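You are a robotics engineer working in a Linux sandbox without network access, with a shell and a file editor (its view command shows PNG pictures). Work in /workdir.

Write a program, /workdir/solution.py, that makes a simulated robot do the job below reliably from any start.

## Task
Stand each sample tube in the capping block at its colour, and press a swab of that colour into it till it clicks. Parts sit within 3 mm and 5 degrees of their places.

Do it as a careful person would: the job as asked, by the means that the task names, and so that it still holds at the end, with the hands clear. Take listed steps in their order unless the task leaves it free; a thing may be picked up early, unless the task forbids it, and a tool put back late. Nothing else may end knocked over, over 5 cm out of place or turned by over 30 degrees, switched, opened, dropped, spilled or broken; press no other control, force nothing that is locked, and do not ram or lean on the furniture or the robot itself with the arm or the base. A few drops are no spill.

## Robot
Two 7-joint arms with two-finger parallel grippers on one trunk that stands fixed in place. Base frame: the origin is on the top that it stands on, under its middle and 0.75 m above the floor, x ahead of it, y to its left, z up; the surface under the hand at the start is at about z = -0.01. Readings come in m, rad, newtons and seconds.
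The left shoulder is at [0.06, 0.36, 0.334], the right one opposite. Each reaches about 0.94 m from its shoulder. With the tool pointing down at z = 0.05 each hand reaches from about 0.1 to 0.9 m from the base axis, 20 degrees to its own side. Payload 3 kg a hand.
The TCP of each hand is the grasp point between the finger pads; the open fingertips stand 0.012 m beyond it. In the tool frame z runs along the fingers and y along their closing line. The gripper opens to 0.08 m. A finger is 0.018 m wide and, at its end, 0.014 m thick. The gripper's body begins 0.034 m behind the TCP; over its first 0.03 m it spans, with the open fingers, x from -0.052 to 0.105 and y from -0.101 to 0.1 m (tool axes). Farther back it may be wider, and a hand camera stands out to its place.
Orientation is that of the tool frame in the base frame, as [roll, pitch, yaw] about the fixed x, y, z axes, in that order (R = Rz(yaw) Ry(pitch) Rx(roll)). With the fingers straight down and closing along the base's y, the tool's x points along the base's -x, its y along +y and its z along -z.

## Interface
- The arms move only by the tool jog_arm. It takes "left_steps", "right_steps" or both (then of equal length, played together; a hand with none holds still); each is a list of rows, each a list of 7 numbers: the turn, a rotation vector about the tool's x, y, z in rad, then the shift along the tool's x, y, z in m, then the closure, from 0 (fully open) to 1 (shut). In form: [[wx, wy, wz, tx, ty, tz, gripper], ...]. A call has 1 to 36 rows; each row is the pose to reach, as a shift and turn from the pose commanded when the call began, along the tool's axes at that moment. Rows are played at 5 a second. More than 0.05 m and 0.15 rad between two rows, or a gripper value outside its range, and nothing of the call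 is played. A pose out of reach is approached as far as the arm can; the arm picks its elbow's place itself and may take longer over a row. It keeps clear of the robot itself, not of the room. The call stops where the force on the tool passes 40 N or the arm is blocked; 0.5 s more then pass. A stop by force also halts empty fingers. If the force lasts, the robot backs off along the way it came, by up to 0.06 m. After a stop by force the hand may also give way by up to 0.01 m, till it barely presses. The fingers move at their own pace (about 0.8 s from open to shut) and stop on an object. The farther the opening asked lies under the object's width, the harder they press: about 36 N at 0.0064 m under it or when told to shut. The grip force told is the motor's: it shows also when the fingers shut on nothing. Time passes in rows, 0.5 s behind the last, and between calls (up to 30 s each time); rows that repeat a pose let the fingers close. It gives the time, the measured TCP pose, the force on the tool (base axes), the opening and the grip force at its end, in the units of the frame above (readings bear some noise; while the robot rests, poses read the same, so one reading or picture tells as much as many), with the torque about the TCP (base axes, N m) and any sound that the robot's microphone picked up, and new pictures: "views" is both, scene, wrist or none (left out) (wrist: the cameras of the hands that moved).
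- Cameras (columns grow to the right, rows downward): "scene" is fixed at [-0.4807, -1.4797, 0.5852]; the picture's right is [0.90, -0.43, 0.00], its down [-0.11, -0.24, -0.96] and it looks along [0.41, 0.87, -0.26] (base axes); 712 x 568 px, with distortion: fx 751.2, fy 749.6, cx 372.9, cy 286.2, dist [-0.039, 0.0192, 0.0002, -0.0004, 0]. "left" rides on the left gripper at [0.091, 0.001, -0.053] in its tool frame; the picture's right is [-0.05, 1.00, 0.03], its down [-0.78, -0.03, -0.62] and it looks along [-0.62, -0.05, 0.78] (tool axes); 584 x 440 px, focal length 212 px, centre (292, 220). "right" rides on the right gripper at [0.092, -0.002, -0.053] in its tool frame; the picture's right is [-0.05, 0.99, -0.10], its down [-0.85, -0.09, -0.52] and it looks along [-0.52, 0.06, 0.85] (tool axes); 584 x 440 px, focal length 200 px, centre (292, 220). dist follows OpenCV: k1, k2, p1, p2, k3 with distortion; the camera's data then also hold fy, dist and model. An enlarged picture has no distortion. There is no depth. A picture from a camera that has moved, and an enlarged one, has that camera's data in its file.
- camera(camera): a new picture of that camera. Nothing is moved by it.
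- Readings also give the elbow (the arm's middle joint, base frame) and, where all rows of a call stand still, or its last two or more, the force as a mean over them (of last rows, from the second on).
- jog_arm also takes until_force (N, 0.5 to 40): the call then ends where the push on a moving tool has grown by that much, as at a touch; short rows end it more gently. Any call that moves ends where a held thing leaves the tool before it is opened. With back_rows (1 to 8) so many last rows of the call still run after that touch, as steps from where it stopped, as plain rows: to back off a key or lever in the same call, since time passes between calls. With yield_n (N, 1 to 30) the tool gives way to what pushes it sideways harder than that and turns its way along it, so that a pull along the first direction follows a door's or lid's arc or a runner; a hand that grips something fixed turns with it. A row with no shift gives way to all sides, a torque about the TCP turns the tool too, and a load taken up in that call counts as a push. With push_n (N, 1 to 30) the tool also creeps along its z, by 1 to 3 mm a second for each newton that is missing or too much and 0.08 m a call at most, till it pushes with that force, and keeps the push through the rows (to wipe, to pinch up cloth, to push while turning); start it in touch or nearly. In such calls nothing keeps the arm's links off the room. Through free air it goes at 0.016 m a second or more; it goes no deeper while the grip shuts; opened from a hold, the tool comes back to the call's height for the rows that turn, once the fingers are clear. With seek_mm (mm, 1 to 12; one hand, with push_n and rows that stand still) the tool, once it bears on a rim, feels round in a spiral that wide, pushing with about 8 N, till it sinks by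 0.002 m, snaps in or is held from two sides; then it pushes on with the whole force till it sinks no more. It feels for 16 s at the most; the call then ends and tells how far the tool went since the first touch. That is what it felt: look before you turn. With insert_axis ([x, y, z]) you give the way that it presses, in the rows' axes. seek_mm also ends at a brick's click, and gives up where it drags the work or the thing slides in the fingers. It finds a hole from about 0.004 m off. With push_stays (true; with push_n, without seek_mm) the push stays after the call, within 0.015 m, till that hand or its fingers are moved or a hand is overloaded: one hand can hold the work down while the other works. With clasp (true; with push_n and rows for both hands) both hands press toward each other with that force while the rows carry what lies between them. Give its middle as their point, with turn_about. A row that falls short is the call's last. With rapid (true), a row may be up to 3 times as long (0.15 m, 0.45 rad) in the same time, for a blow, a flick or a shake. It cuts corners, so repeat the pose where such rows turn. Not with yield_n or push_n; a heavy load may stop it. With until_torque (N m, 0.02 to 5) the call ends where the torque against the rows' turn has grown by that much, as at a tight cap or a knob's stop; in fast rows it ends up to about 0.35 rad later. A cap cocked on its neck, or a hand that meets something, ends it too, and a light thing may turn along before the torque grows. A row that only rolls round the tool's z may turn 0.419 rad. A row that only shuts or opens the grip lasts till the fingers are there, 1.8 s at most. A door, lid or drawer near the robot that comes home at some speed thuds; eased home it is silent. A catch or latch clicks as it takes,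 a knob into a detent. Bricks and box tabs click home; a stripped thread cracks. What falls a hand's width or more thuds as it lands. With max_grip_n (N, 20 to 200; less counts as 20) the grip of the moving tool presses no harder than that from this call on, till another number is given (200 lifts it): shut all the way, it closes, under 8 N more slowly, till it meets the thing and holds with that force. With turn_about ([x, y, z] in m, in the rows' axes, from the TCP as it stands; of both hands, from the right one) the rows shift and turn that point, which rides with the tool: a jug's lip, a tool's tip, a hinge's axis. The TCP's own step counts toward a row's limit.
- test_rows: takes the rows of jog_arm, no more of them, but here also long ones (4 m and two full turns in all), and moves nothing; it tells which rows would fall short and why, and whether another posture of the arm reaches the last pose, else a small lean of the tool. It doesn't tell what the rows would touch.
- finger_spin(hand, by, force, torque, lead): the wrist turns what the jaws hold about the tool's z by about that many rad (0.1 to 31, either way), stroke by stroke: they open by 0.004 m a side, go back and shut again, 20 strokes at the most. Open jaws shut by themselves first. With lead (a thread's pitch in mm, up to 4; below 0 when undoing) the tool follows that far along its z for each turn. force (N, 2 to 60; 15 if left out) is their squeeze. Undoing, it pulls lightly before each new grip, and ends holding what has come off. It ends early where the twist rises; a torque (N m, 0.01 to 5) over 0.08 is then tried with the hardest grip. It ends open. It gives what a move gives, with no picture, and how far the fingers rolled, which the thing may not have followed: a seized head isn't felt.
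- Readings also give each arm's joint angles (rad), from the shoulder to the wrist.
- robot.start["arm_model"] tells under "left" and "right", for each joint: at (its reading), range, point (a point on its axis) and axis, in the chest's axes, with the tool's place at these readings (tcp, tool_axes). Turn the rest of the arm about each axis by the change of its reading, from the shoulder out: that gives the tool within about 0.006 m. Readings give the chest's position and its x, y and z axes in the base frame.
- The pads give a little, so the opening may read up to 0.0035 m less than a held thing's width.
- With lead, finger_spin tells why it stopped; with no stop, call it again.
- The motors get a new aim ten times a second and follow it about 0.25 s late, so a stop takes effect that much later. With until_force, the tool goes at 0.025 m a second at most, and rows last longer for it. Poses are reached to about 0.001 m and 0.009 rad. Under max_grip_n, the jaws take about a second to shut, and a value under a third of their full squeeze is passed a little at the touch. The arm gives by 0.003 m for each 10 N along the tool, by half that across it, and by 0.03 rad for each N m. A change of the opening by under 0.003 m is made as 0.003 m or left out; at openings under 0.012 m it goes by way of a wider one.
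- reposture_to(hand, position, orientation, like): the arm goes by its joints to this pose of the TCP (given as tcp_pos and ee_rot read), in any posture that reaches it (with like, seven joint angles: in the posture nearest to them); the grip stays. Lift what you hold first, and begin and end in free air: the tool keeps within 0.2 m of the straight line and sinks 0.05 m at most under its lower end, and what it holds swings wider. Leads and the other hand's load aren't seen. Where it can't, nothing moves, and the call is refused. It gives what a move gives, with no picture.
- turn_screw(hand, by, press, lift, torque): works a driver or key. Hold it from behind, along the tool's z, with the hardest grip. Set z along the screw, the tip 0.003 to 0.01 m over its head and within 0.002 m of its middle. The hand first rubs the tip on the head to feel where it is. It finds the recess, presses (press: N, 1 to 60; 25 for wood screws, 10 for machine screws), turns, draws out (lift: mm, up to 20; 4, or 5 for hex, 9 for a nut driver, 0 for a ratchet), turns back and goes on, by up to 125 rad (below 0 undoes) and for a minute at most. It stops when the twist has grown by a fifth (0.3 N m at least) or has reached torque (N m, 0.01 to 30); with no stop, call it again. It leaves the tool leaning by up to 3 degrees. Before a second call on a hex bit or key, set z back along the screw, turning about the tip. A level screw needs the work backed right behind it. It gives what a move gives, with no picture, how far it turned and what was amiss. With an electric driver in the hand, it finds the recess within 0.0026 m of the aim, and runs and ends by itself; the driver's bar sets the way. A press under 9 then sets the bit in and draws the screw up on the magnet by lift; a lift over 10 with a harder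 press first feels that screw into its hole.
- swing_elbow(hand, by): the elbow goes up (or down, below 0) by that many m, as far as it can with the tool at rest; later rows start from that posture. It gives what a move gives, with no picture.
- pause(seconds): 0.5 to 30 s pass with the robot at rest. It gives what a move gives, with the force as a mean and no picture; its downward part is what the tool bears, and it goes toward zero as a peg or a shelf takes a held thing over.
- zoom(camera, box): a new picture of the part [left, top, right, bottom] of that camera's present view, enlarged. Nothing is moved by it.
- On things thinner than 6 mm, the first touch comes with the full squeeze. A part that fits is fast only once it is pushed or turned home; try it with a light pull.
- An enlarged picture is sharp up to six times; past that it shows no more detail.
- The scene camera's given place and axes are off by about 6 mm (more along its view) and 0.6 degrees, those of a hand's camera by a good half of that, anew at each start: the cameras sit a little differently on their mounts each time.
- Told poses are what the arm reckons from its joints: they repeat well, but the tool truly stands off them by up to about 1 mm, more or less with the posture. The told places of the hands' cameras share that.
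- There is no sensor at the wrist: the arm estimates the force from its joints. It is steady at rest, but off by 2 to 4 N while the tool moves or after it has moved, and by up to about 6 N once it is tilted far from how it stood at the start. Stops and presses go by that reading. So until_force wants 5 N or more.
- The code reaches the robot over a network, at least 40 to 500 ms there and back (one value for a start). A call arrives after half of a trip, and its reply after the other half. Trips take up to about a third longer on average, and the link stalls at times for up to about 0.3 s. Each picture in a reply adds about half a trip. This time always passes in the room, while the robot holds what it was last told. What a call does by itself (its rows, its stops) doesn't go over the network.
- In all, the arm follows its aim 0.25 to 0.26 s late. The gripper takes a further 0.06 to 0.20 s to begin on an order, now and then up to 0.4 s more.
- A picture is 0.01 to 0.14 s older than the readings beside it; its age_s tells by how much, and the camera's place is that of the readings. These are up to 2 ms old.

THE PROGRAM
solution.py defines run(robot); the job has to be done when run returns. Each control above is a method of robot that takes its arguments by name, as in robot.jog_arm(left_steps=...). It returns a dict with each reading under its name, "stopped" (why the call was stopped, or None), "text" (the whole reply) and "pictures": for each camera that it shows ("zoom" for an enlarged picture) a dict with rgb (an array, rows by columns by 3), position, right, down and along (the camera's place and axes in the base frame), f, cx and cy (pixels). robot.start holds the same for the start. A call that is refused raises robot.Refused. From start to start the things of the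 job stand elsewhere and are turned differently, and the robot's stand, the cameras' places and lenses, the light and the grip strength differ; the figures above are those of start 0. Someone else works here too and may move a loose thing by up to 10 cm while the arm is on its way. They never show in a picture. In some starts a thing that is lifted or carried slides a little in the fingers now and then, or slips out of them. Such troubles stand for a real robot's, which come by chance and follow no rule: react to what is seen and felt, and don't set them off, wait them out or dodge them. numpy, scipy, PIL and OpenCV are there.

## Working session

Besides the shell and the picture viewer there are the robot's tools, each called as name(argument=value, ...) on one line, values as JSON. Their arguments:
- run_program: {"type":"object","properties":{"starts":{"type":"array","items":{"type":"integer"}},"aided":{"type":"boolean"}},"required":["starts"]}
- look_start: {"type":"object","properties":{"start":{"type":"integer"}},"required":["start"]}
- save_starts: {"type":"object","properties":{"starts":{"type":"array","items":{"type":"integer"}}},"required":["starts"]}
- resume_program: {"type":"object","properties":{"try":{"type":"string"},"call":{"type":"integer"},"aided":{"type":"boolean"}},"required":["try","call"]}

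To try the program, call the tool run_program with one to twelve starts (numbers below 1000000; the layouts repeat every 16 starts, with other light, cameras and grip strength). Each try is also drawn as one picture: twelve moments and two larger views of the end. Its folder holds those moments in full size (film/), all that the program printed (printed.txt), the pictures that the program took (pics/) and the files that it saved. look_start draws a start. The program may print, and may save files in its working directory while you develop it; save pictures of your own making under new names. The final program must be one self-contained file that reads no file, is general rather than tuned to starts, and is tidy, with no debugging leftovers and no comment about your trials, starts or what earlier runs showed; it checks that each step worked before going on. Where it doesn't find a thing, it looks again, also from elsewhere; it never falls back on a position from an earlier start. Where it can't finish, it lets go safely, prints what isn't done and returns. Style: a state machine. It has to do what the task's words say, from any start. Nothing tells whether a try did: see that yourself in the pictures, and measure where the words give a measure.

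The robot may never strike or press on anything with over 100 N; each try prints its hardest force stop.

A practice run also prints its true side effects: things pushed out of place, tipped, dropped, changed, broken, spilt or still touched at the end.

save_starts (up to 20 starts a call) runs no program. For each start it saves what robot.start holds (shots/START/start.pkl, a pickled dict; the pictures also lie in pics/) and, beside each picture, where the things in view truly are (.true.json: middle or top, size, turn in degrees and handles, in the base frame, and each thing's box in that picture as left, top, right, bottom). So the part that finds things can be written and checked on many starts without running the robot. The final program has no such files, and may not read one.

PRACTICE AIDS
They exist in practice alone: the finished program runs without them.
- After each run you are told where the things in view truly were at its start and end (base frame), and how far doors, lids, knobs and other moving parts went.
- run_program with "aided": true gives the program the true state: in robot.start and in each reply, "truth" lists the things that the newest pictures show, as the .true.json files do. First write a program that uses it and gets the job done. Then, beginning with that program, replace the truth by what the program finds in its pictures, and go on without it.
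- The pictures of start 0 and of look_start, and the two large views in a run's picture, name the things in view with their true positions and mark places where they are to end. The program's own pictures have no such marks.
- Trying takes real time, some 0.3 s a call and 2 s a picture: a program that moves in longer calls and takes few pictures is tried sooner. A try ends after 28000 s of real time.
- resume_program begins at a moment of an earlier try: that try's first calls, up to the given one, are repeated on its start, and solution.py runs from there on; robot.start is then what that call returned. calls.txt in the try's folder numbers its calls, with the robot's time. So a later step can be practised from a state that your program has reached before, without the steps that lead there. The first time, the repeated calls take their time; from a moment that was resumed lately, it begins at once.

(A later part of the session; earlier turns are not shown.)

```bash
cd /workdir && sed -n 420,440p src/20_vision.py; cat src/30_arm.py src/40_planner.py
```

```text
def bare_table(view, block):
    """Which pixels have the colour that the table has round the block."""
    tint = np.log(cv2.GaussianBlur(view.rgb, (0, 0), 1.2) + 8)
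    tint -= tint.mean(axis=2, keepdims=True)
    around = level_grid(block.centre - 0.15, block.centre + 0.15, 0.01, block.table)
    pixels = view.project(around)
    samples = sample(tint, pixels)[view.shows(pixels)]
    if len(samples) < 50:
        return np.zeros(tint.shape[:2], np.float32)
    strength = np.linalg.norm(samples, axis=1)
    reference = np.median(samples[strength >= np.percentile(strength, 40)], axis=0)
    return (np.linalg.norm(tint - reference, axis=2) < 0.55 * np.linalg.norm(reference)).astype(np.float32)


# ----------------------------------------------------------------------------------------
# Arms
# ----------------------------------------------------------------------------------------

CARRY_HEIGHT = 0.25  # of the TCP: a held part passes over all other parts
ROOM_HEIGHT = 0.34   # of the TCP: the hand passes over all that stands on the table


class Setback(Exception):
    """A step did not work out."""


class Arm:
    """One arm with its gripper, its camera and its latest readings."""

    FULL_OPENING = 0.08
    MAX_ROWS = 36
    PARK_RADIUS = 0.30
    PARK_HEIGHT = 0.75
    PARK_JOINTS = (-0.47, 0.0, 1.39, 0.0, 2.22, 0.0)  # from the second joint on

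    def __init__(self, robot, name):
        self.robot = robot
        self.name = name
        self.side = 1 if name == "left" else -1
        self.readings = robot.start
        chest = np.array(robot.start["chest position"])
        model = robot.start["arm_model"][name]
        self.shoulder = chest + model["point"][0]
        self.swivel_sign = np.sign(model["axis"][0][2])
        self.opening = self.width
        self.first_bearing = bearing(self.pose.position - self.shoulder)
        self.camera = Camera(robot, name, lambda: self.pose)

    def reading(self, what):
        return np.array(self.readings[f"{self.name}_{what}"])

    @property
    def pose(self):
        return Pose(self.reading("tcp_pos"), Rotation.from_euler("xyz", self.reading("ee_rot")).as_matrix())

    @property
    def width(self):
        return float(self.reading("grip_width"))

    @property
    def facing(self):
        """The bearing that the first joint is turned to."""
        return self.swivel_sign * self.reading("joint angles")[0]

    @property
    def holding(self):
        return self.opening == 0 and abs(self.width - 2 * PART_RADIUS) < 0.005

    def polar(self, pose):
        """A pose as radius and bearing from the shoulder, height, twist and lean of the hand."""
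        outward = bearing(pose.position - self.shoulder)
        easiest = -self.side * np.pi / 4
        twist = easiest + wrap(pose.heading - outward - easiest)
        return np.array([flat_distance(pose.position, self.shoulder), outward, pose.position[2], twist, pose.lean])

    def from_polar(self, radius, outward, z, twist=0.0, lean=0.0):
        return Pose.downward(at_height(self.shoulder + radius * level(outward), z), outward + twist, lean)

    def sweep(self, start, goal):
        """Poses on a way round the arm's own base, with a soft start and a soft end."""
        first, last = self.polar(start), self.polar(goal)
        span = last - first
        length = np.linalg.norm([span[0], span[1] * max(first[0], last[0]), span[2]])
        turn = np.hypot(span[1] + span[3], span[4])
        count = int(np.ceil(max(length / 0.028, turn / 0.085, 1)))
        fractions = (1 - np.cos(np.pi * np.arange(1, count) / count)) / 2
        return [self.from_polar(*(first + fraction * span)) for fraction in fractions] + [goal]

    def route(self, start, goal, height):
        """Poses straight up to at least this height, across, and straight down."""
        corners = [start, start.at_height(max(start.position[2], height)),
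                   goal.at_height(max(goal.position[2], height)), goal]
        legs = [self.sweep(a, b) for a, b in itertools.pairwise(corners)
                if np.linalg.norm(self.row(a, b)) > 1e-3]
        return [pose for leg in legs for pose in leg] or [goal]

    @staticmethod
    def row(start, goal):
        turn = Rotation.from_matrix(start.axes.T @ goal.axes).as_rotvec()
        return np.r_[turn, (goal.position - start.position) @ start.axes]

    def steps(self, poses):
        closure = float(np.clip(1 - self.opening / self.FULL_OPENING, 0, 1))
        start, turn, rows = self.pose, np.zeros(3), []
        for pose in poses:
            row = self.row(start, pose)
            # Past half a turn, the rotation vector has to go on the same way round.
            turn = min(row[:3], row[:3] - 2 * np.pi * unit(row[:3]), key=lambda way: np.linalg.norm(way - turn))
            rows.append([*map(float, turn), *map(float, row[3:]), closure])
        return {f"{self.name}_steps": rows}

    def reachable_share(self, poses):
        """The share of these poses, from the first on, that the arm could pass from where it is."""
        picks = np.unique(np.linspace(len(poses) - 1, 0, self.MAX_ROWS).round().astype(int))
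        try:
            reply = self.robot.test_rows(**self.steps([poses[pick] for pick in picks]))
        except self.robot.Refused:
            return 0.0
        shortfall = re.search(r"fall short\D*(\d+)", reply["text"])
        if shortfall: log("test", self.name, len(picks), reply["text"][:260])  #DEV
        return picks[int(shortfall[1]) - 1] / len(poses) if shortfall else 1.0

    def jog(self, poses, **options):
        self.readings = self.robot.jog_arm(**self.steps(poses), **options)
        return self.readings

    def follow(self, poses):
        """Passes these poses through free air."""
        while poses:
            start = self.pose
            within = itertools.takewhile(lambda pose: np.linalg.norm(self.row(start, pose)[:3]) < 2.6, poses)
            chunk = list(within)[:self.MAX_ROWS]
            poses = poses[len(chunk):]
            stopped = self.jog(chunk)["stopped"]
            miss = self.row(self.pose, chunk[-1])
            if stopped or np.linalg.norm(miss[3:]) > 0.006 or np.linalg.norm(miss[:3]) > 0.03:
                raise Setback(stopped or f"the {self.name} hand fell short")

    def settle(self, goal):
        """Closes in on a goal that is near."""
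        for _ in range(3):
            miss = self.row(self.pose, goal)
            if np.linalg.norm(miss[3:]) < 0.0005 and np.linalg.norm(miss[:2]) < 0.008:
                return
            self.follow(self.sweep(self.pose, goal))

    def shift(self, shift):
        self.follow(self.sweep(self.pose, self.pose.shifted(shift)))

    def feel(self, shift, force, step):
        """Moves in short steps until the push has grown by this force; tells whether it has."""
        count = int(np.clip(np.ceil(np.linalg.norm(shift) / step), 1, self.MAX_ROWS))
        start = self.pose
        reply = self.jog([start.shifted(shift * (row + 1) / count) for row in range(count)], until_force=force)
        return reply["stopped"] is not None

    def grip(self, opening):
        self.opening = opening
        self.jog([self.pose] * 2)

    def park(self, facing):
        """Stands tall over its own base, out of the other arm's way."""
        radius, outward, z, twist, lean = self.polar(self.pose)
        if z > self.PARK_HEIGHT - 0.01 and abs(self.facing - facing) < 0.15:
            return
        goal = self.from_polar(self.PARK_RADIUS, facing, self.PARK_HEIGHT)
        inward = np.clip(radius, 0.32, 0.5)
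        forward = outward + np.clip(self.first_bearing - outward, -0.4, 0.4)
        for over in (self.from_polar(inward, forward, max(z, ROOM_HEIGHT), twist, lean / 2),
                     self.from_polar(inward, outward, max(z, ROOM_HEIGHT), twist, lean)):
            for height in (CARRY_HEIGHT, min(z + 0.04, CARRY_HEIGHT), z):
                poses = self.route(self.pose, over, height) + self.sweep(over, goal)
                if self.reachable_share(poses) == 1:
                    self.follow(poses)
                    self.straighten(goal, facing)
                    return
        raise Setback(f"the {self.name} arm finds no way up")

    def straighten(self, pose, facing):
        """Brings the parked arm's elbow back into the upright plane through its hand."""
        if abs(self.facing - facing) < 0.1:
            return
        self.readings = self.robot.reposture_to(
            hand=self.name, position=pose.position.tolist(),
            orientation=Rotation.from_matrix(pose.axes).as_euler("xyz").tolist(),
            like=[float(self.swivel_sign * facing), *self.PARK_JOINTS])


# ----------------------------------------------------------------------------------------
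# Choosing poses that are in reach and clear of everything
# ----------------------------------------------------------------------------------------

WORK_OPENING = 0.030
HEADINGS = np.radians(np.arange(0, 360, 10))
LEANS = np.radians([0, -8, 8, -16, 16, -24, 24, -30, 30])
HOPELESS = 60.0  # a cost beyond which a pose is not tried


def hand_spheres():
    """Balls (x, y, z, radius in the tool frame) that cover the fingers, and the rest of the hand."""
    half = WORK_OPENING / 2
    fingers = [(x, sign * (half + y), z, 0.008) for sign in (1, -1) for x in (-0.003, 0.003)
               for y, z in ((0.007, 0.005), (0.007, -0.005), (0.013, -0.016), (0.018, -0.026))]
    palm = [(x, y, -0.043, 0.009) for x in (-0.011, 0.011) for y in np.linspace(-0.09, 0.09, 13)]
    body = [(0.0, y, z, 0.024) for y in np.linspace(-0.08, 0.08, 7) for z in (-0.06, -0.09, -0.125)]
    fittings = [(-0.042, y, z, 0.012) for y in (-0.008, 0.008) for z in (-0.055, -0.075)]
    camera = [(0.09, 0.0, -0.064, 0.021), (0.06, 0.0, -0.078, 0.01)]
    flange = [(0.0, 0.0, z, 0.048) for z in (-0.135, -0.175, -0.215, -0.245)]
    return np.array(fingers), np.array(palm + body + fittings + camera + flange)


FINGER_SPHERES, HAND_SPHERES = hand_spheres()


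def capsule_distance(points, start, end, radius):
    along = end - start
    nearest = start + np.clip((points - start) @ along / (along @ along), 0, 1)[..., None] * along
    return np.linalg.norm(points - nearest, axis=-1) - radius


def cylinder_distance(points, top, axis, length, radius):
    height = (points - top) @ axis
    beside = np.linalg.norm(points - top - height[..., None] * axis, axis=-1) - radius
    return np.hypot(np.maximum(beside, 0), np.maximum(abs(height + length / 2) - length / 2, 0))


def shortage(value, wanted, scale):
    return (np.maximum(wanted - value, 0) / scale) ** 2


class Room:
    """How high things stand on the table, carved out of the views: no ray to bare table is blocked."""

    STEP = 0.01
    CEILING = 0.45
    LOW, HIGH = np.array([-0.2, -0.9]), np.array([1.0, 0.9])

    def __init__(self, views, block):
        self.block = block
        self.grid = level_grid(self.LOW, self.HIGH, self.STEP, block.table)
        masks = [bare_table(view, block) for view in views]
        self.heights = np.zeros(self.grid.shape[:2])
        filled = np.ones(self.heights.shape, bool)
        for height in np.arange(0, self.CEILING, self.STEP):
            for view, mask in zip(views, masks):
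                filled &= sample(mask, view.project(self.grid + height * UP)) < 0.9
            self.heights += self.STEP * filled
        self.heights = ndimage.grey_opening(self.heights, size=3)
        self.distances = None

    def trim(self, posts):
        """Cuts the heights down round things of known height: (place, radius, height)."""
        for place, radius, height in posts:
            near = flat_distance(self.grid, place) < radius
            self.heights[near] = np.minimum(self.heights[near], height)
        # The table's near edge is no obstacle, and the robot there is known without looking.
        self.heights[(self.grid - self.block.centre) @ self.block.across < -0.2] = 0
        free = np.arange(0, self.CEILING + 0.1, self.STEP) > self.heights[..., None] + 1e-6
        self.distances = self.STEP * (ndimage.distance_transform_edt(free) - ndimage.distance_transform_edt(~free))

    def distance(self, points):
        cells = (points - self.grid[0, 0]) / self.STEP
        above = np.maximum(cells[..., 2] - self.distances.shape[2], 0) * self.STEP
        return ndimage.map_coordinates(self.distances, np.moveaxis(cells, -1, 0), order=1, mode="nearest") + above


class Transfer(NamedTuple):
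    """A way to bring a part to its slot: the poses in which the hand takes and leaves it."""

    cost: float
    arm: Arm
    part: Part
    slot: int
    pick: Pose
    place: Pose


class Planner:
    """Rates poses by reach and by clearance from the robot, the room and the parts."""

    MAST = [(np.array([0.0, 0.0, 0.0]), np.array([0.0, 0.0, 0.03]), 0.055),
            (np.array([0.025, 0.0, 0.105]), np.array([-0.08, 0.0, 0.105]), 0.028),
            (np.array([-0.018, 0.0, 0.12]), np.array([-0.15, 0.0, 0.9]), 0.02)]
    FLANGE_LENGTH = 0.207  # from the TCP back to the last joint but one
    WRIST_OFFSET = 0.088

    def __init__(self, arms):
        self.arms = arms
        self.room = None
        self.parts = []

    def other(self, arm):
        return self.arms[arm is self.arms[0]]

    def idle_facing(self, arm, places):
        """Where the other arm is to face: its shoulder is narrowest toward the front."""
        idle = self.other(arm)
        nearest = min(places, key=lambda place: flat_distance(place, idle.shoulder))
        if flat_distance(nearest, idle.shoulder) > 0.27:
            return idle.first_bearing
        return np.clip(bearing(nearest - idle.shoulder), -1.15, 1.15)

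    def robot_capsules(self, arm, facing):
        capsules = list(self.MAST)
        for each in self.arms:
            capsules += [(at_height(each.shoulder, 0.0), at_height(each.shoulder, 0.05), 0.085),
                         (at_height(each.shoulder, 0.1), each.shoulder, 0.06)]
        shoulder, aside = self.other(arm).shoulder, 0.07 * level(facing + np.pi / 2)
        return capsules + [(arm.shoulder - 0.07 * UP, arm.shoulder, 0.08),
                           (shoulder - aside, shoulder + aside, 0.062),
                           (shoulder - aside, shoulder - 0.14 * UP, 0.06),
                           (shoulder + aside, shoulder + 0.14 * UP - 0.06 * level(facing), 0.06)]

    def cost(self, arm, poses, facing, spared=()):
        """A cost for each pose: near 0 for an easy one. The spared parts may be touched."""
        positions = np.array([pose.position for pose in poses])
        axes = np.array([pose.axes for pose in poses])
        pointing = axes[:, :, 2]
        flange = positions - self.FLANGE_LENGTH * pointing
        left = unit(np.cross(flange - arm.shoulder, pointing))
        wrist = flange - self.WRIST_OFFSET * np.cross(pointing, left)
        stretch = np.linalg.norm(wrist - arm.shoulder, axis=1)
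        twist = np.arctan2(np.sum(left * axes[:, :, 0], axis=1) * -1, np.sum(left * axes[:, :, 1], axis=1))
        twist_left = np.radians(164) - abs(wrap(twist + arm.side * np.pi / 4))
        total = (shortage(stretch, 0.25, 0.03) + shortage(0.72 - stretch, 0.04, 0.012)
                 + shortage(twist_left, 0.6, 0.2))

        def placed(spheres):
            return positions[:, None] + np.einsum("nij,mj->nmi", axes, spheres[:, :3]), spheres[:, 3]

        hand, hand_radii = placed(HAND_SPHERES)
        forearm = np.stack([wrist - 0.02 * left, wrist + 0.07 * left], axis=1)
        bulk, bulk_radii = np.concatenate([hand, forearm], axis=1), np.r_[hand_radii, 0.052, 0.052]
        fingers, finger_radii = placed(FINGER_SPHERES)
        whole, radii = np.concatenate([bulk, fingers], axis=1), np.r_[bulk_radii, finger_radii]

        gaps = [capsule_distance(whole, *capsule) - radii for capsule in self.robot_capsules(arm, facing)]
        total += shortage(np.min(gaps, axis=(0, 2)), 0.035, 0.012)
        gaps = [cylinder_distance(whole, part.top, part.axis, part.kind.length, PART_RADIUS) - radii
                for part in self.parts if part not in spared]
        if gaps:
            gap = np.min(gaps, axis=(0, 2))
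            total += shortage(gap, 0.012, 0.004) + HOPELESS * (gap < 0.0005)
        if self.room:
            total += shortage(np.min(self.room.distance(bulk) - bulk_radii, axis=1), 0.025, 0.01)
        return total

    def column_cost(self, arm, poses, facing, spared):
        """The cost of going down to each pose from the carrying height."""
        levels = [poses, [pose.at_height(0.18) for pose in poses], [pose.at_height(CARRY_HEIGHT) for pose in poses]]
        return np.max([self.cost(arm, each, facing, spared) for each in levels], axis=0)

    def places(self, arm, held, seat, block, facing, spared):
        """Poses that put the held part (tool frame) upright on its seat, with their costs."""
        poses = [upright_pose(held, heading, seat.top) for heading in HEADINGS]
        along_row = 0.3 * abs(np.cos(HEADINGS - block.yaw)) ** 20  # neighbours would hide the seat
        return poses, self.column_cost(arm, poses, facing, spared) + along_row

    def transfers(self, part, slot, seat, block, spared):
        """The more promising ways to bring this part to this seat."""
        found = []
        for arm, lean in itertools.product(self.arms, LEANS):
            facing = self.idle_facing(arm, [part.top, seat.top])
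            picks = [Pose.downward(part.at(part.kind.grip_depth), heading, lean) for heading in HEADINGS]
            pick_costs = self.column_cost(arm, picks, facing, [part])
            if pick_costs.min() > HOPELESS:
                continue
            held = picks[0].to_tool(replace(part, axis=UP))
            places, place_costs = self.places(arm, held, seat, block, facing, [part, *spared])
            twists = [np.array([arm.polar(pose)[3] for pose in poses]) for poses in (picks, places)]
            costs = (pick_costs[:, None] + place_costs + 0.1 * abs(twists[0][:, None] - twists[1])
                     + 0.02 * abs(twists[0][:, None]) + (lean / 0.3) ** 2)
            for _ in range(3):
                i, j = np.unravel_index(costs.argmin(), costs.shape)
                found.append(Transfer(costs[i, j], arm, part, slot, picks[i], places[j]))
                costs += 1.0 * (np.cos(HEADINGS - HEADINGS[i]) > 0.9)[:, None]
                costs += 1.0 * (np.cos(HEADINGS - HEADINGS[j]) > 0.9)
        return [transfer for transfer in found if transfer.cost < HOPELESS]

    def route(self, arm, start, goal, height):
        """A way from start to goal, with a detour where the direct one is tight."""
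        facing = self.other(arm).facing
        if start.position[2] > ROOM_HEIGHT + 0.1:
            radius, outward, z, twist, lean = arm.polar(goal)
            entry = arm.from_polar(np.clip(radius, 0.3, 0.62), outward, max(z, ROOM_HEIGHT), twist, lean)
            return self.detour(arm, start, entry, 0.0, facing) + arm.route(entry, goal, height)
        return self.detour(arm, start, goal, height, facing)

    def detour(self, arm, start, goal, height, facing):
        routes = [arm.route(start, goal, height)]
        middle = (arm.polar(start.at_height(max(start.position[2], height)))
                  + arm.polar(goal.at_height(max(goal.position[2], height)))) / 2
        for radius, outward in ((0.07, 0.0), (-0.07, 0.0), (0.0, 0.2 * arm.side), (0.05, 0.35 * arm.side)):
            via = arm.from_polar(*(middle + [radius, outward, 0, 0, 0]))
            routes.append(arm.route(start, via, height) + arm.route(via, goal, height))
        return min(routes, key=lambda poses: np.sum(self.cost(arm, poses, facing) + 0.5))


def upright_pose(held, heading, top):
    """The pose with this heading in which the held part (tool frame) stands upright at top."""
    pose = Pose.downward(top, heading, np.arctan2(-held.axis[0], -held.axis[2]))
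    return pose.shifted(-pose.axes @ held.top)
```

```bash
cd /workdir && cat src/50_job.py dev/devlog.py
```

```text
# ----------------------------------------------------------------------------------------
# The job
# ----------------------------------------------------------------------------------------

class State(enum.Enum):
    FIND_BLOCK = enum.auto()
    CALIBRATE = enum.auto()
    SURVEY = enum.auto()
    CHOOSE = enum.auto()
    APPROACH = enum.auto()
    GRASP = enum.auto()
    CARRY = enum.auto()
    STAND_TUBE = enum.auto()
    THREAD_SWAB = enum.auto()
    PRESS_SWAB = enum.auto()
    RELEASE = enum.auto()
    CHECK = enum.auto()
    RECOVER = enum.auto()
    FINISH = enum.auto()
    DONE = enum.auto()


class Job:
    """The state machine: each state is the method of its name, and gives the next state."""

    # The leaflet's steps: three tubes, three more, three swabs, three more.
    STEPS = [(kind, slots) for kind in (TUBE, SWAB) for slots in ((0, 1, 2), (3, 4, 5))]
    MAX_SETBACKS = 14
    TOUCH_FORCE = 7.0
    PRESS_FORCES = (30.0, 37.0)

    def __init__(self, robot):
        self.robot = robot
        self.arms = [Arm(robot, "left"), Arm(robot, "right")]
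        self.scene = Camera(robot, "scene")
        self.planner = Planner(self.arms)
        self.block = None
        self.loose = []     # parts that are still to be moved
        self.seated = {}    # parts seen in their places, by kind and slot
        self.transfer = None
        self.way = None     # poses from where the hand is to over the chosen part
        self.held = None    # the part in the fingers, in the tool frame
        self.seat = None    # where the part of the transfer is to end
        self.setbacks = 0

    def run(self):
        state = State.FIND_BLOCK
        while state is not State.DONE:
            log("STATE", state.name, round(time.process_time(), 1)); self.robot._state = state.name  #DEV
            try:
                state = getattr(self, state.name.lower())()
            except (Setback, self.robot.Refused) as trouble:
                print(f"{state.name}: {trouble}")
                log("SETBACK", state.name, trouble)  #DEV
                self.setbacks += 1
                state = State.RECOVER if self.setbacks <= self.MAX_SETBACKS else State.FINISH

    @property
    def arm(self):
        return self.transfer.arm

    def nominal_seat(self, kind, slot):
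        return Part(kind, self.block.colours[slot], at_height(self.block.hole(slot), self.block.table + kind.seated_top))

    def visit(self, arm, poses, height, penalties=0.0):
        """Takes the empty hand to the best of these poses that it can reach; tells whether it could."""
        facing = self.planner.other(arm).facing
        costs = self.planner.cost(arm, poses, facing) + penalties
        costs += self.planner.cost(arm, [pose.at_height(max(pose.position[2], height)) for pose in poses], facing)
        for index in np.argsort(costs)[:4]:
            way = self.planner.route(arm, arm.pose, poses[index], height)
            if costs[index] < HOPELESS / 4 and arm.reachable_share(way) == 1:
                arm.follow(way)
                return True
        return False

    # -- finding things --------------------------------------------------------------

    def find_block(self):
        """Looks down from both hands and from the scene camera, more widely if need be."""
        for reach, swing in ((0.36, 0.0), (0.6, 0.3), (0.45, 0.6)):
            corners = [(x, y, 0.0) for x in (0.1, 0.1 + reach) for y in (-reach, reach)]
            views = []
            for arm in self.arms:
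                outward = np.clip(arm.first_bearing - arm.side * swing, -1.0, 1.0)
                way = arm.route(arm.pose, arm.from_polar(0.34, outward, 0.5, lean=-0.45), ROOM_HEIGHT)
                if arm.reachable_share(way) == 1:
                    arm.follow(way)
                views.append(arm.camera.look_at(corners, 0.0))
                arm.opening = WORK_OPENING
                arm.park(arm.first_bearing)
            views.append(self.scene.look_at(corners, 0.0))
            blocks = [block for block in (find_block(view, BLOCK_HEIGHT) for view in views) if block]
            log("blocks", [b.centre for b in blocks])  #DEV
            for block in blocks:
                agreeing = sum(flat_distance(block.centre, other.centre) < 0.05 for other in blocks)
                if agreeing > len(blocks) / 2:
                    self.block = block
                    return State.CALIBRATE
        print("The capping block was not found.")
        return State.FINISH

    def calibrate(self):
        """Each hand views the block from several sides, which tells how its camera really sits."""
        found = []
        for arm in self.arms:
            views = []
            for twist, lean, z in ((0.9, 0.2, 0.2), (0.0, -0.4, 0.27), (-1.5, 0.35, 0.19), (-2.7, 0.0, 0.18)):
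                poses, penalties = [], []
                for along, across, turn in itertools.product(np.linspace(-0.15, 0.15, 7), (0, 0.04, 0.08), (-0.3, 0, 0.3)):
                    spot = at_height(self.block.centre + along * self.block.along + across * self.block.across, z)
                    heading = bearing(spot - arm.shoulder) + arm.side * twist + turn
                    ahead = (self.block.centre - spot) @ level(heading)
                    poses.append(Pose.downward(spot, heading, lean))
                    penalties.append((np.hypot(along, across) / 0.1) ** 2 + abs(turn) + shortage(ahead, 0.0, 0.05))
                if self.visit(arm, poses, 0.18, np.array(penalties)):
                    views.append(arm.camera.look_at([self.block.patch(0), self.block.patch(HOLE_COUNT - 1)], 0.035))
            arm.park(arm.first_bearing)
            guesses = [find_block(view, self.block.centre[2]) for view in views]
            guess = next((block for block in guesses if block), self.block)
            block, shares = calibrate_on_block(arm.camera, views, guess) if views else (None, [])
            log("calib", arm.name, block, np.round(shares, 2), arm.camera.shift); EXTRA[arm.name] = (arm.camera.turn, arm.camera.shift, tuple(block))  #DEV
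            if sum(share > 0.4 for share in shares) < 3:
                self.block = None
                raise Setback(f"the {arm.name} camera did not see the block well enough")
            self.block = block
            found.append(block)
        self.block = Block(np.mean([block.centre for block in found], axis=0),
                           np.mean([block.yaw for block in found]), self.block.colours)
        return State.SURVEY

    def survey(self):
        """Finds the loose parts and maps the room; while parts are missing, from more places."""
        block, wide, close = self.block, [], []
        for stations in ([(0.3, 0.06), (0.04, 0.12)], [(0.2, 0.15), (0.12, -0.06), (0.42, 0.12)]):
            for arm in self.arms:
                self.planner.other(arm).park(self.planner.other(arm).first_bearing)
                for along, across in stations:
                    spot = block.centre - arm.side * along * block.along + across * block.across
                    poses = [Pose.downward(at_height(spot + (x, y, 0), ROOM_HEIGHT + 0.02), bearing(spot - arm.shoulder), -0.45)
                             for x, y in itertools.product(np.linspace(-0.15, 0.15, 7), repeat=2)]
                    penalties = np.array([(flat_distance(pose.position, spot) / 0.1) ** 2 for pose in poses])
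                    if self.visit(arm, poses, ROOM_HEIGHT, penalties):
                        wide.append(arm.camera.take())
                        close += [arm.camera.take(*box) for box in colour_clusters(wide[-1], block.table)]
            parts = [part for kind in (TUBE, SWAB) for part in find_upright(close, kind, block.table + kind.racked_top)]
            self.loose = [part for part in parts
                          if all(flat_distance(part.top, block.hole(slot)) > 0.015 for slot in range(HOLE_COUNT))]
            if len(self.loose) + len(self.seated) >= 2 * HOLE_COUNT:
                break
        self.planner.room = Room(wide, block)
        self.planner.room.trim(
            [(part.top, 0.07, SWAB.holder_height) for part in self.loose]
            + [(part.top, 0.05, part.kind.holder_height) for part in self.loose]
            + [(block.hole(slot), 0.04, BLOCK_HEIGHT) for slot in range(HOLE_COUNT)]
            + [(arm.shoulder, 0.17, 0.02) for arm in self.arms] + [(np.zeros(3), 0.08, 0.02)])
        EXTRA.setdefault("rooms", []).append(self.planner.room.heights)  #DEV
        for p in self.loose: log("loose", p, p.top, p.axis, err(self.robot, p))  #DEV
        return State.CHOOSE

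    def choose(self):
        """Picks the next part, its slot, the arm and the poses, and tries the whole way without moving."""
        self.planner.parts = self.loose + list(self.seated.values())
        for kind, slots in self.STEPS:
            options = []
            for slot in slots:
                if (kind, slot) in self.seated or (kind is SWAB and (TUBE, slot) not in self.seated):
                    continue
                seat = self.nominal_seat(kind, slot)
                for part in self.loose:
                    if part.kind is kind and part.colour == seat.colour:
                        options += self.planner.transfers(part, slot, seat, self.block, [self.seated.get((TUBE, slot))])
            last_arm = self.transfer and self.arm
            options.sort(key=lambda option: option.cost + 1.0 * option.slot + 0.5 * (option.arm is not last_arm))
            for option in options[:25]:
                log("option", option.arm.name, option.part, option.slot, round(option.cost, 2), option.arm.polar(option.pick), option.arm.polar(option.place))  #DEV
                if self.rehearse(option):
                    self.transfer, self.seat = option, self.nominal_seat(kind, option.slot)
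                    return State.APPROACH
        return State.FINISH

    def rehearse(self, transfer):
        arm = transfer.arm
        self.planner.other(arm).park(self.planner.idle_facing(arm, [transfer.part.top, transfer.place.position]))
        hover = transfer.pick.shifted((transfer.part.kind.grip_depth + 0.025) * UP)
        self.way = self.planner.route(arm, arm.pose, hover, 0.2)
        onward = self.planner.route(arm, transfer.pick, transfer.place.shifted(-0.008 * UP), CARRY_HEIGHT)
        return arm.reachable_share(self.way + [transfer.pick] * 3 + onward) == 1

    # -- taking a part ---------------------------------------------------------------

    def approach(self):
        """Goes over the part and looks where exactly it is now."""
        arm, part = self.arm, self.transfer.part
        arm.follow(self.way)
        view = arm.camera.look_at([part.top, part.at(painted_depth(part.kind))], 0.022)
        seen = locate_upright(view, part)
        if seen is None:
            raise Setback(f"the {part} is not where it was")
        log("approach", seen, seen.top - part.top, err(self.robot, seen))  #DEV
        part.top, part.axis = seen.top, seen.axis
        return State.GRASP

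    def grasp(self):
        arm, part = self.arm, self.transfer.part
        pick = self.transfer.pick._replace(position=part.at(part.kind.grip_depth))
        arm.settle(pick.at_height(arm.pose.position[2]))
        if arm.feel(pick.position - arm.pose.position, self.TOUCH_FORCE, 0.005):
            raise Setback(f"the fingers met something beside the {part}")
        arm.settle(pick)
        arm.grip(0.0)
        if not arm.holding:
            raise Setback(f"the fingers missed the {part}")
        self.held = arm.pose.to_tool(part)
        self.look_at_held()
        return State.CARRY

    def look_at_held(self, also=()):
        """Sees how the part sits in the fingers now; gives the view, which also shows these points."""
        arm = self.arm
        if not arm.holding:
            raise Setback(f"the {self.held} slipped out")
        part = arm.pose.to_base(self.held)
        view = arm.camera.look_at([part.top, part.foot, *also], 0.018)
        seen = locate_held(view, arm.pose, self.held)
        if seen is None:
            raise Setback(f"the {part} is not to be seen in the fingers")
        log("held", seen.top * 1e3, seen.axis, "change", (seen.top - self.held.top) * 1e3, round(np.degrees(angle_between(seen.axis, self.held.axis)), 2), err(self.robot, arm.pose.to_base(seen)))  #DEV
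        self.held = seen
        return view

    def carry(self):
        arm = self.arm
        arm.follow([arm.pose.shifted(rise * UP) for rise in np.linspace(0.004, 0.028, 7)])
        above = self.transfer.place.at_height(CARRY_HEIGHT if self.held.kind is SWAB else 0.17)
        arm.follow(self.planner.route(arm, arm.pose, above, CARRY_HEIGHT))
        return State.STAND_TUBE if self.held.kind is TUBE else State.THREAD_SWAB

    # -- putting it in ---------------------------------------------------------------

    def aim(self, rise):
        """Lines the held part up over its seat and lowers it until it is this much above it."""
        arm, slot = self.arm, self.transfer.slot
        if self.held.kind is TUBE:
            view = self.look_at_held([self.block.hole(slot), self.block.patch(slot)])
            target = locate_block(view, self.block).hole(slot)
        else:
            tube = self.seated[TUBE, slot]
            tube = locate_upright(self.look_at_held([tube.top, tube.at(LABEL_SPAN[1])]), tube)
            if tube is None:
                raise Setback("the tube is not to be seen in the block")
            target = tube.top
            log("tube", tube.top - self.nominal_seat(TUBE, slot).top, tube.axis, err(self.robot, tube))  #DEV
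        log("aim", (target - self.block.hole(slot)) * 1e3)  #DEV
        self.seat.top = at_height(target, self.seat.top[2])
        goal = upright_pose(self.held, arm.pose.heading, self.seat.top + rise * UP)
        arm.settle(goal.at_height(max(arm.pose.position[2], goal.position[2])))
        if arm.pose.position[2] > goal.position[2] + 0.002:
            if arm.feel(goal.position - arm.pose.position, self.TOUCH_FORCE, 0.005):
                raise Setback(f"the {self.held} met something on its way down")

    def rise_over_seat(self):
        return self.arm.pose.to_base(self.held).top[2] - self.seat.top[2]

    def stand_tube(self):
        over_rim = BLOCK_HEIGHT - (TUBE.seated_top - TUBE.length) + 0.006
        self.aim(over_rim)
        self.aim(over_rim)
        touched = self.arm.feel(-(self.rise_over_seat() + 0.006) * UP, self.TOUCH_FORCE, 0.002)
        log("stand", touched, self.rise_over_seat())  #DEV
        if not touched or self.rise_over_seat() > 0.003:
            raise Setback(f"the {self.held} did not reach the bottom of its hole")
        return State.RELEASE

    def thread_swab(self):
        over_mouth = PLUG_END - CAP_LENGTH + 0.008
        self.aim(over_mouth)
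        self.aim(over_mouth)
        return State.PRESS_SWAB

    def press_swab(self):
        arm = self.arm
        for force in self.PRESS_FORCES:
            arm.feel(-(self.rise_over_seat() + 0.015) * UP, force, 0.0012)
            log("press", self.rise_over_seat(), arm.readings["text"][-400:].replace("\n", "|"))  #DEV
            if "click" in arm.readings["text"]:
                return State.RELEASE
        raise Setback(f"the {self.held} did not click")

    def release(self):
        self.arm.grip(WORK_OPENING)
        self.held = None
        self.arm.shift(0.04 * UP)
        return State.CHECK

    def check(self):
        """Looks whether the part stands in its place by itself."""
        seat = self.seat
        view = self.arm.camera.look_at([seat.top, self.block.hole(self.transfer.slot)], 0.02)
        seen = locate_upright(view, seat)
        if seen is None:
            raise Setback(f"the {seat} is not in its place")
        log("check", seen.top - self.nominal_seat(seat.kind, self.transfer.slot).top, seen.axis, err(self.robot, seen))  #DEV
        self.loose.remove(self.transfer.part)
        self.seated[seat.kind, self.transfer.slot] = seen
        return State.CHOOSE

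    # -- ending ----------------------------------------------------------------------

    def recover(self):
        return State.DONE

    def finish(self):
        for arm in self.arms:
            arm.park(arm.first_bearing)
        return State.DONE


def run(robot):
    robot = Spy(robot)  #DEV
    try: return Job(robot).run()  #DEV
    finally: robot.save()  #DEV
    Job(robot).run()
np.set_printoptions(precision=4, suppress=True, linewidth=200, legacy="1.25")  #DEV
import pickle, time  #DEV
def log(*a): print(*a, file=LOGF, flush=True)  #DEV
LOGF = open("log.txt", "w")  #DEV
class Spy:  #DEV
    def __init__(s, robot): s._r = robot; s.start = robot.start; s.Refused = robot.Refused; s.n = 0; s.pics = []; s.truth = robot.start.get("truth"); s.last = robot.start  #DEV
    def __getattr__(s, name):  #DEV
        def call(**kw):  #DEV
            r = getattr(s._r, name)(**kw); s.n += 1  #DEV
            if name == "zoom": s.truth = r.get("truth"); s.pics.append(dict(n=s.n, cam=kw["camera"], pic=r["pictures"]["zoom"], truth=s.truth, state=getattr(s, "_state", None), last={k: v for k, v in s.last.items() if k.startswith(kw["camera"])})); log("  #", s.n, "zoom", kw)  #DEV
            elif name != "test_rows":  #DEV
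                s.last = r; h = kw.get("hand") or ("left" if "left_steps" in kw else "right")  #DEV
                log("  #", s.n, name, h, r["clock"], r[h + "_tcp_pos"], "q", r[h + "_joint angles"], "F", r[h + "_force"], "w", r[h + "_grip_width"], r[h + "_finger_force"], {k: v for k, v in kw.items() if "steps" not in k}, [(k, v) for k, v in r.items() if k not in s.start and "allow" not in k and "mean" not in k and "head" not in k])  #DEV
            return r  #DEV
        if name.startswith("_"): raise AttributeError(name)  #DEV
        return call  #DEV
    def save(s):  #DEV
        for e in s.pics: e["pic"] = dict(e["pic"], rgb=cv2.imencode(".png", e["pic"]["rgb"])[1])  #DEV
        pickle.dump(dict(start=s.start, pics=s.pics, extra=EXTRA), open("log.pkl", "wb"))  #DEV
EXTRA = {}  #DEV
def err(robot, p):  #DEV
    T = [t for t in (robot.truth or []) if t["name"].endswith(p.kind.name) and t["name"].startswith(COLOURS[p.colour])]  #DEV
    if not T: return ""  #DEV
    c = p.at(p.kind.length / 2); t = min(T, key=lambda t: np.linalg.norm(c - t["centre"]))  #DEV
    return f"ERR {np.round((c - t['centre']) * 1e3, 1)} tilt {np.degrees(p.tilt):.1f}/{t['tilt']}"  #DEV
```

```bash
cd /workdir && grep -v '^  #' runs/010_start7/log.txt | grep -v '^ *test' | cut -c1-200 | tail -110
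```

```text
cand green swab [ 0.3025 -0.2535  0.1211] 7.43 [ 0.3024 -0.2527  0.1212] 1.0
cand red swab [ 0.2515 -0.2445  0.1211] 6.7 [ 0.2514 -0.2444  0.1203] 0.97
cand green swab [ 0.286  -0.3405  0.1211] 5.74 [ 0.2866 -0.3405  0.1203] 1.0
cand blue swab [ 0.295  -0.297   0.1211] 5.68 [ 0.2946 -0.2972  0.1203] 0.98
cand blue swab [ 0.235  -0.3315  0.1211] 5.3 [ 0.2354 -0.331   0.1205] 0.93
cand red swab [ 0.2425 -0.288   0.1211] 5.2 [ 0.2433 -0.2877  0.1205] 0.97
cand blue swab [0.3115 0.1755 0.1211] 0.98 [0.3128 0.1758 0.121 ] 0.32
cand blue swab [0.313  0.1575 0.1211] 0.82 [0.3114 0.1548 0.1211] 0.19
cand red swab [0.244  0.1635 0.1211] 0.78 [0.2447 0.161  0.121 ] 0.19
cand blue swab [0.298  0.144  0.1211] 0.78 [0.2991 0.1428 0.1211] 0.18
cand blue swab [0.289  0.1665 0.1211] 0.75 [0.2867 0.1643 0.121 ] 0.18
cand red swab [0.253  0.141  0.1211] 0.68 [0.2547 0.1405 0.1212] 0.19
cand red swab [0.2665 0.1725 0.1211] 0.63 [0.2678 0.1737 0.1212] 0.24
cand red swab [0.268  0.153  0.1211] 0.58 [0.2696 0.1525 0.121 ] 0.19
cand blue swab [0.289  0.2145 0.1211] 0.57 [0.2887 0.2152 0.121 ] 0.18
cand red swab [0.2845 0.2895 0.1211] 0.55 [0.2839 0.2901 0.121 ] 0.18
cand red swab [0.3085 0.2745 0.1211] 0.52 [0.3094 0.2735 0.121 ] 0.24
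cand blue swab [0.2635 0.2715 0.1211] 0.51 [0.2621 0.2705 0.121 ] 0.26
loose blue tube [0.3156 0.2211 0.1013] [ 0.0001 -0.0004  1.    ] ERR [ 1.6 -0.8  1.3] tilt 0.0/0
loose red tube [0.2638 0.2184 0.1011] [ 0.0001 -0.0013  1.    ] ERR [ 1.8 -0.5  1.1] tilt 0.1/0
loose red tube [0.3093 0.31   0.1005] [ 0.0002 -0.001   1.    ] ERR [0.3 0.1 0.5] tilt 0.1/0
loose blue tube [0.2575 0.3072 0.1003] [ 0.0008 -0.0009  1.    ] ERR [0.4 0.2 0.3] tilt 0.1/0
loose green swab [ 0.3024 -0.2527  0.1212] [-0.      0.0001  1.    ] ERR [0.4 0.3 0.2] tilt 0.0/0
loose red swab [ 0.2514 -0.2444  0.1203] [ 0.0001 -0.      1.    ] ERR [ 0.4 -0.4 -0.7] tilt 0.0/0
loose green swab [ 0.2866 -0.3405  0.1203] [-0. -0.  1.] ERR [-0.4 -0.5 -0.7] tilt 0.0/0
loose blue swab [ 0.2946 -0.2972  0.1203] [-0.0001 -0.0002  1.    ] ERR [ 0.6 -1.2 -0.7] tilt 0.0/0
loose blue swab [ 0.2354 -0.331   0.1205] [ 0.0001 -0.0001  1.    ] ERR [-0.6 -1.  -0.5] tilt 0.0/0
loose red swab [ 0.2433 -0.2877  0.1205] [-0.0001 -0.0001  1.    ] ERR [ 0.3 -0.7 -0.5] tilt 0.0/0
STATE CHOOSE 22.7
option right red tube 0 0.01 [ 0.6133  1.2323  0.0881 -0.5342  0.    ] [ 0.4783  1.2388  0.0871 -0.5406  0.    ]
STATE APPROACH 24.4
  upright 0.9
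approach red tube [-0.0017 -0.0003 -0.0002] ERR [ 0.4 -0.5  0.9] tilt 0.6/0
STATE GRASP 24.5
  held share 0.95
held [ -0.0295  -0.2801 -12.5206] [ 0.0111  0.     -0.9999] change [-0.2293  0.2031  0.3551] 0.39 ERR [ 0.8 -0.4  0.5] tilt 0.8/0
STATE CARRY 24.5
STATE STAND_TUBE 24.6
  held share 0.88
held [ -0.3354  -0.1459 -12.6448] [ 0.0098 -0.0005 -1.    ] change [-0.306   0.1342 -0.1242] 0.08 ERR [ 0.5 -0.7 -0.1] tilt 0.6/0
aim [ 0.1936 -0.2703 -0.0051]
  held share 0.88
held [ -0.2886  -0.3429 -12.3111] [ 0.0089 -0.     -1.    ] change [ 0.0468 -0.197   0.3337] 0.06 ERR [ 0.7 -1.1  0.7] tilt 0.5/0
aim [ 0.2412 -0.2866 -0.0005]
stand True 0.00027360583283959905
STATE RELEASE 24.9
STATE CHECK 24.9
  upright 0.9
check [-0.0001 -0.0011  0.0001] [-0.0058 -0.0111  0.9999] ERR [ 1.2 -0.5  0.2] tilt 0.7/0
STATE CHOOSE 25.0
option right blue tube 1 0.02 [ 0.6349  1.1567  0.0883 -0.284   0.    ] [ 0.4397  1.2155  0.0871 -0.3429  0.    ]
STATE APPROACH 25.9
  upright 0.9
approach blue tube [-0.0012 -0.0004 -0.0002] ERR [ 0.7 -0.8  1.1] tilt 0.6/0
STATE GRASP 25.9
  held share 0.93
held [  0.1118  -0.3158 -12.1562] [ 0.0184 -0.0025 -0.9998] change [0.2454 0.5115 0.4223] 0.33 ERR [ 0.4 -0.7  0.7] tilt 0.8/0
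STATE CARRY 26.0
STATE STAND_TUBE 26.0
  held share 0.9
held [  0.8901  -0.2479 -11.4468] [ 0.0208 -0.0022 -0.9998] change [0.7783 0.0679 0.7095] 0.14 ERR [-0.  -1.8  1.2] tilt 1.2/0
aim [ 0.3407 -0.504  -0.0114]
  held share 0.86
held [  0.6448  -0.4727 -12.2193] [ 0.02   -0.0024 -0.9998] change [-0.2453 -0.2247 -0.7725] 0.05 ERR [ 0.2 -0.9  0.9] tilt 0.4/1
aim [ 0.1041 -0.3191  0.0009]
stand True 0.0005894871013830405
STATE RELEASE 26.3
STATE CHECK 26.3
  upright 0.9
check [-0.0003 -0.0006  0.0001] [-0.0044 -0.0051  1.    ] ERR [ 1.  -0.2  0.3] tilt 0.4/1
STATE CHOOSE 26.4
option right red tube 3 0.02 [ 0.7149  1.2148  0.0875 -0.5167  0.    ] [ 0.3636  1.1544  0.0871 -0.4563  0.    ]
STATE APPROACH 27.2
  upright 0.9
approach red tube [ 0.0004 -0.0011  0.    ] ERR [ 0.9 -0.8  0.5] tilt 0.4/0
STATE GRASP 27.3
  held share 0.95
held [  0.5768  -0.4682 -12.7455] [ 0.0123 -0.0011 -0.9999] change [ 0.1282 -0.2074  0.1698] 0.2 ERR [ 1.1 -1.   0.4] tilt 0.6/0
STATE CARRY 27.4
STATE STAND_TUBE 27.4
  held share 0.9
held [  0.4756  -0.2415 -12.6794] [ 0.0129 -0.0006 -0.9999] change [-0.1012  0.2267  0.0662] 0.04 ERR [ 0.4 -1.2 -0.1] tilt 0.8/0
aim [ 0.2622 -0.3694 -0.0036]
  held share 0.9
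held [  0.614   -0.3439 -12.5295] [ 0.0127 -0.0003 -0.9999] change [ 0.1383 -0.1024  0.1498] 0.02 ERR [ 0.1 -0.3 -0.4] tilt 0.4/1
aim [ 0.2904 -0.2707  0.0014]
stand True 0.00020100259288816091
STATE RELEASE 27.7
STATE CHECK 27.7
  upright 0.9
check [-0.0003 -0.0003  0.0002] [-0.0034 -0.0035  1.    ] ERR [ 1.  -0.7  0.3] tilt 0.3/0
STATE CHOOSE 27.8
option right blue tube 4 0.32 [ 0.6958  1.2832  0.0873 -0.5851 -0.1396] [ 0.3262  1.1132  0.0871 -0.066  -0.1396]
STATE APPROACH 28.2
  upright 0.9
approach blue tube [ 0.0003 -0.0007  0.0001] ERR [ 1.  -0.4  0.4] tilt 0.3/0
STATE GRASP 28.3
  held share 0.93
held [  2.3855  -0.3185 -13.3108] [ 0.144  -0.0002 -0.9896] change [ 0.1791 -0.2957 -0.3945] 0.27 ERR [ 0.2 -0.8 -0.2] tilt 0.4/0
STATE CARRY 28.4
STATE STAND_TUBE 28.4
  held share 0.88
held [  2.2974  -0.3125 -13.742 ] [ 0.1455 -0.0011 -0.9894] change [-0.088   0.0061 -0.4312] 0.1 ERR [ 0.6 -0.9  0.6] tilt 0.5/0
aim [ 0.3887 -0.6428  0.0187]
  held share 0.88
held [  2.6328  -0.1259 -13.6487] [ 0.1435  0.0009 -0.9897] change [0.3354 0.1866 0.0933] 0.17 ERR [ 0.1 -1.4 -0.2] tilt 0.3/0
aim [ 0.2307 -0.3879  0.0755]
stand True 0.02424503249825928
SETBACK STAND_TUBE the blue tube did not reach the bottom of its hole
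STATE RECOVER 28.8
```

```bash
cd /workdir && tail -22 runs/010_start7/log.txt | cut -c1-420; echo; grep -B1 '^stand' runs/010_start7/log.txt | cut -c1-420; ls runs/010_start7 runs/010_start7/pics | tail -12
```

```text
held [  2.3855  -0.3185 -13.3108] [ 0.144  -0.0002 -0.9896] change [ 0.1791 -0.2957 -0.3945] 0.27 ERR [ 0.2 -0.8 -0.2] tilt 0.4/0
STATE CARRY 28.4
  # 196 jog_arm right 357.9 [0.2575, 0.3064, 0.115] q [0.887, 0.843, 0.497, 1.457, -0.342, 1.056, 0.752] F [0.4, 0.7, -1.9] w 0.018 43.3 {} []
  # 197 jog_arm right 363.2 [0.2043, -0.0678, 0.1697] q [0.571, -0.353, 0.599, 2.845, 0.302, 0.754, -0.162] F [-0.8, -1.0, -0.6] w 0.018 43.2 {} []
STATE STAND_TUBE 28.4
  # 198 zoom {'camera': 'right', 'box': [112, 177, 449, 430]}
  held share 0.88
held [  2.2974  -0.3125 -13.742 ] [ 0.1455 -0.0011 -0.9894] change [-0.088   0.0061 -0.4312] 0.1 ERR [ 0.6 -0.9  0.6] tilt 0.5/0
aim [ 0.3887 -0.6428  0.0187]
  # 199 jog_arm right 365.2 [0.2045, -0.0673, 0.1698] q [0.571, -0.347, 0.595, 2.84, 0.304, 0.761, -0.168] F [0.2, -0.2, -2.1] w 0.018 43.3 {} []
  # 200 jog_arm right 368.1 [0.2054, -0.0679, 0.1219] q [0.513, -0.164, 0.642, 2.861, 0.22, 0.565, -0.105] F [-0.7, 0.5, 0.7] w 0.018 43.0 {'until_force': 7.0} []
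  # 201 zoom {'camera': 'right', 'box': [126, 194, 443, 432]}
  held share 0.88
held [  2.6328  -0.1259 -13.6487] [ 0.1435  0.0009 -0.9897] change [0.3354 0.1866 0.0933] 0.17 ERR [ 0.1 -1.4 -0.2] tilt 0.3/0
aim [ 0.2307 -0.3879  0.0755]
  # 202 jog_arm right 370.1 [0.2043, -0.0681, 0.1219] q [0.511, -0.162, 0.648, 2.857, 0.209, 0.574, -0.091] F [-0.8, 0.8, -0.8] w 0.018 42.7 {} []
  # 203 jog_arm right 371.3 [0.2041, -0.067, 0.123] q [0.511, -0.168, 0.651, 2.859, 0.204, 0.572, -0.08] F [-1.5, 0.6, -0.6] w 0.018 43.0 {} []
  # 204 jog_arm right 372.5 [0.2052, -0.0669, 0.122] q [0.511, -0.164, 0.648, 2.862, 0.209, 0.559, -0.091] F [-1.6, 1.1, -0.4] w 0.018 43.2 {} []
  # 205 jog_arm right 375.1 [0.2048, -0.0672, 0.1105] q [0.492, -0.115, 0.656, 2.862, 0.168, 0.515, -0.059] F [-1.4, 0.3, 0.6] w 0.018 43.5 {'until_force': 7.0} [('stopped in row 8 (right hand)', "the force on the tool changed by as much as was asked; the commanded pose now lies on the row's line, as far along as the tool got")]
stand True 0.02424503249825928
SETBACK STAND_TUBE the blue tube did not reach the bottom of its hole
STATE RECOVER 28.8

  # 138 jog_arm right 255.1 [0.2156, 0.0925, 0.0881] q [0.721, 0.312, 0.471, 2.452, -0.339, 0.44, 0.784] F [-0.3, 0.4, 0.9] w 0.0174 42.7 {'until_force': 7.0} [('stopped in row 21 (right hand)', "the force on the tool changed by as much as was asked; the commanded pose now lies on the row's line, as far along as the tool got")]
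stand True 0.00027360583283959905
--
  # 164 jog_arm right 299.7 [0.2131, 0.0522, 0.0885] q [0.641, 0.234, 0.52, 2.58, -0.291, 0.387, 0.55] F [0.6, 0.2, -0.2] w 0.018 42.7 {'until_force': 7.0} [('stopped in row 20 (right hand)', "the force on the tool changed by as much as was asked; the commanded pose now lies on the row's line, as far along as the tool got")]
stand True 0.0005894871013830405
--
  # 186 jog_arm right 339.8 [0.2079, -0.0266, 0.0878] q [0.532, 0.066, 0.588, 2.82, -0.113, 0.283, 0.525] F [-0.8, 1.1, -0.3] w 0.018 42.8 {'until_force': 7.0} [('stopped in row 20 (right hand)', "the force on the tool changed by as much as was asked; the commanded pose now lies on the row's line, as far along as the tool got")]
stand True 0.00020100259288816091
--
  # 205 jog_arm right 375.1 [0.2048, -0.0672, 0.1105] q [0.492, -0.115, 0.656, 2.862, 0.168, 0.515, -0.059] F [-1.4, 0.3, 0.6] w 0.018 43.5 {'until_force': 7.0} [('stopped in row 8 (right hand)', "the force on the tool changed by as much as was asked; the commanded pose now lies on the row's line, as far along as the tool got")]
stand True 0.02424503249825928
218_zoom.json
218_zoom.png
224_zoom.json
224_zoom.png
228_zoom.json
228_zoom.png
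231_zoom.json
231_zoom.png
235_zoom.json
235_zoom.png
238_zoom.json
238_zoom.png
```

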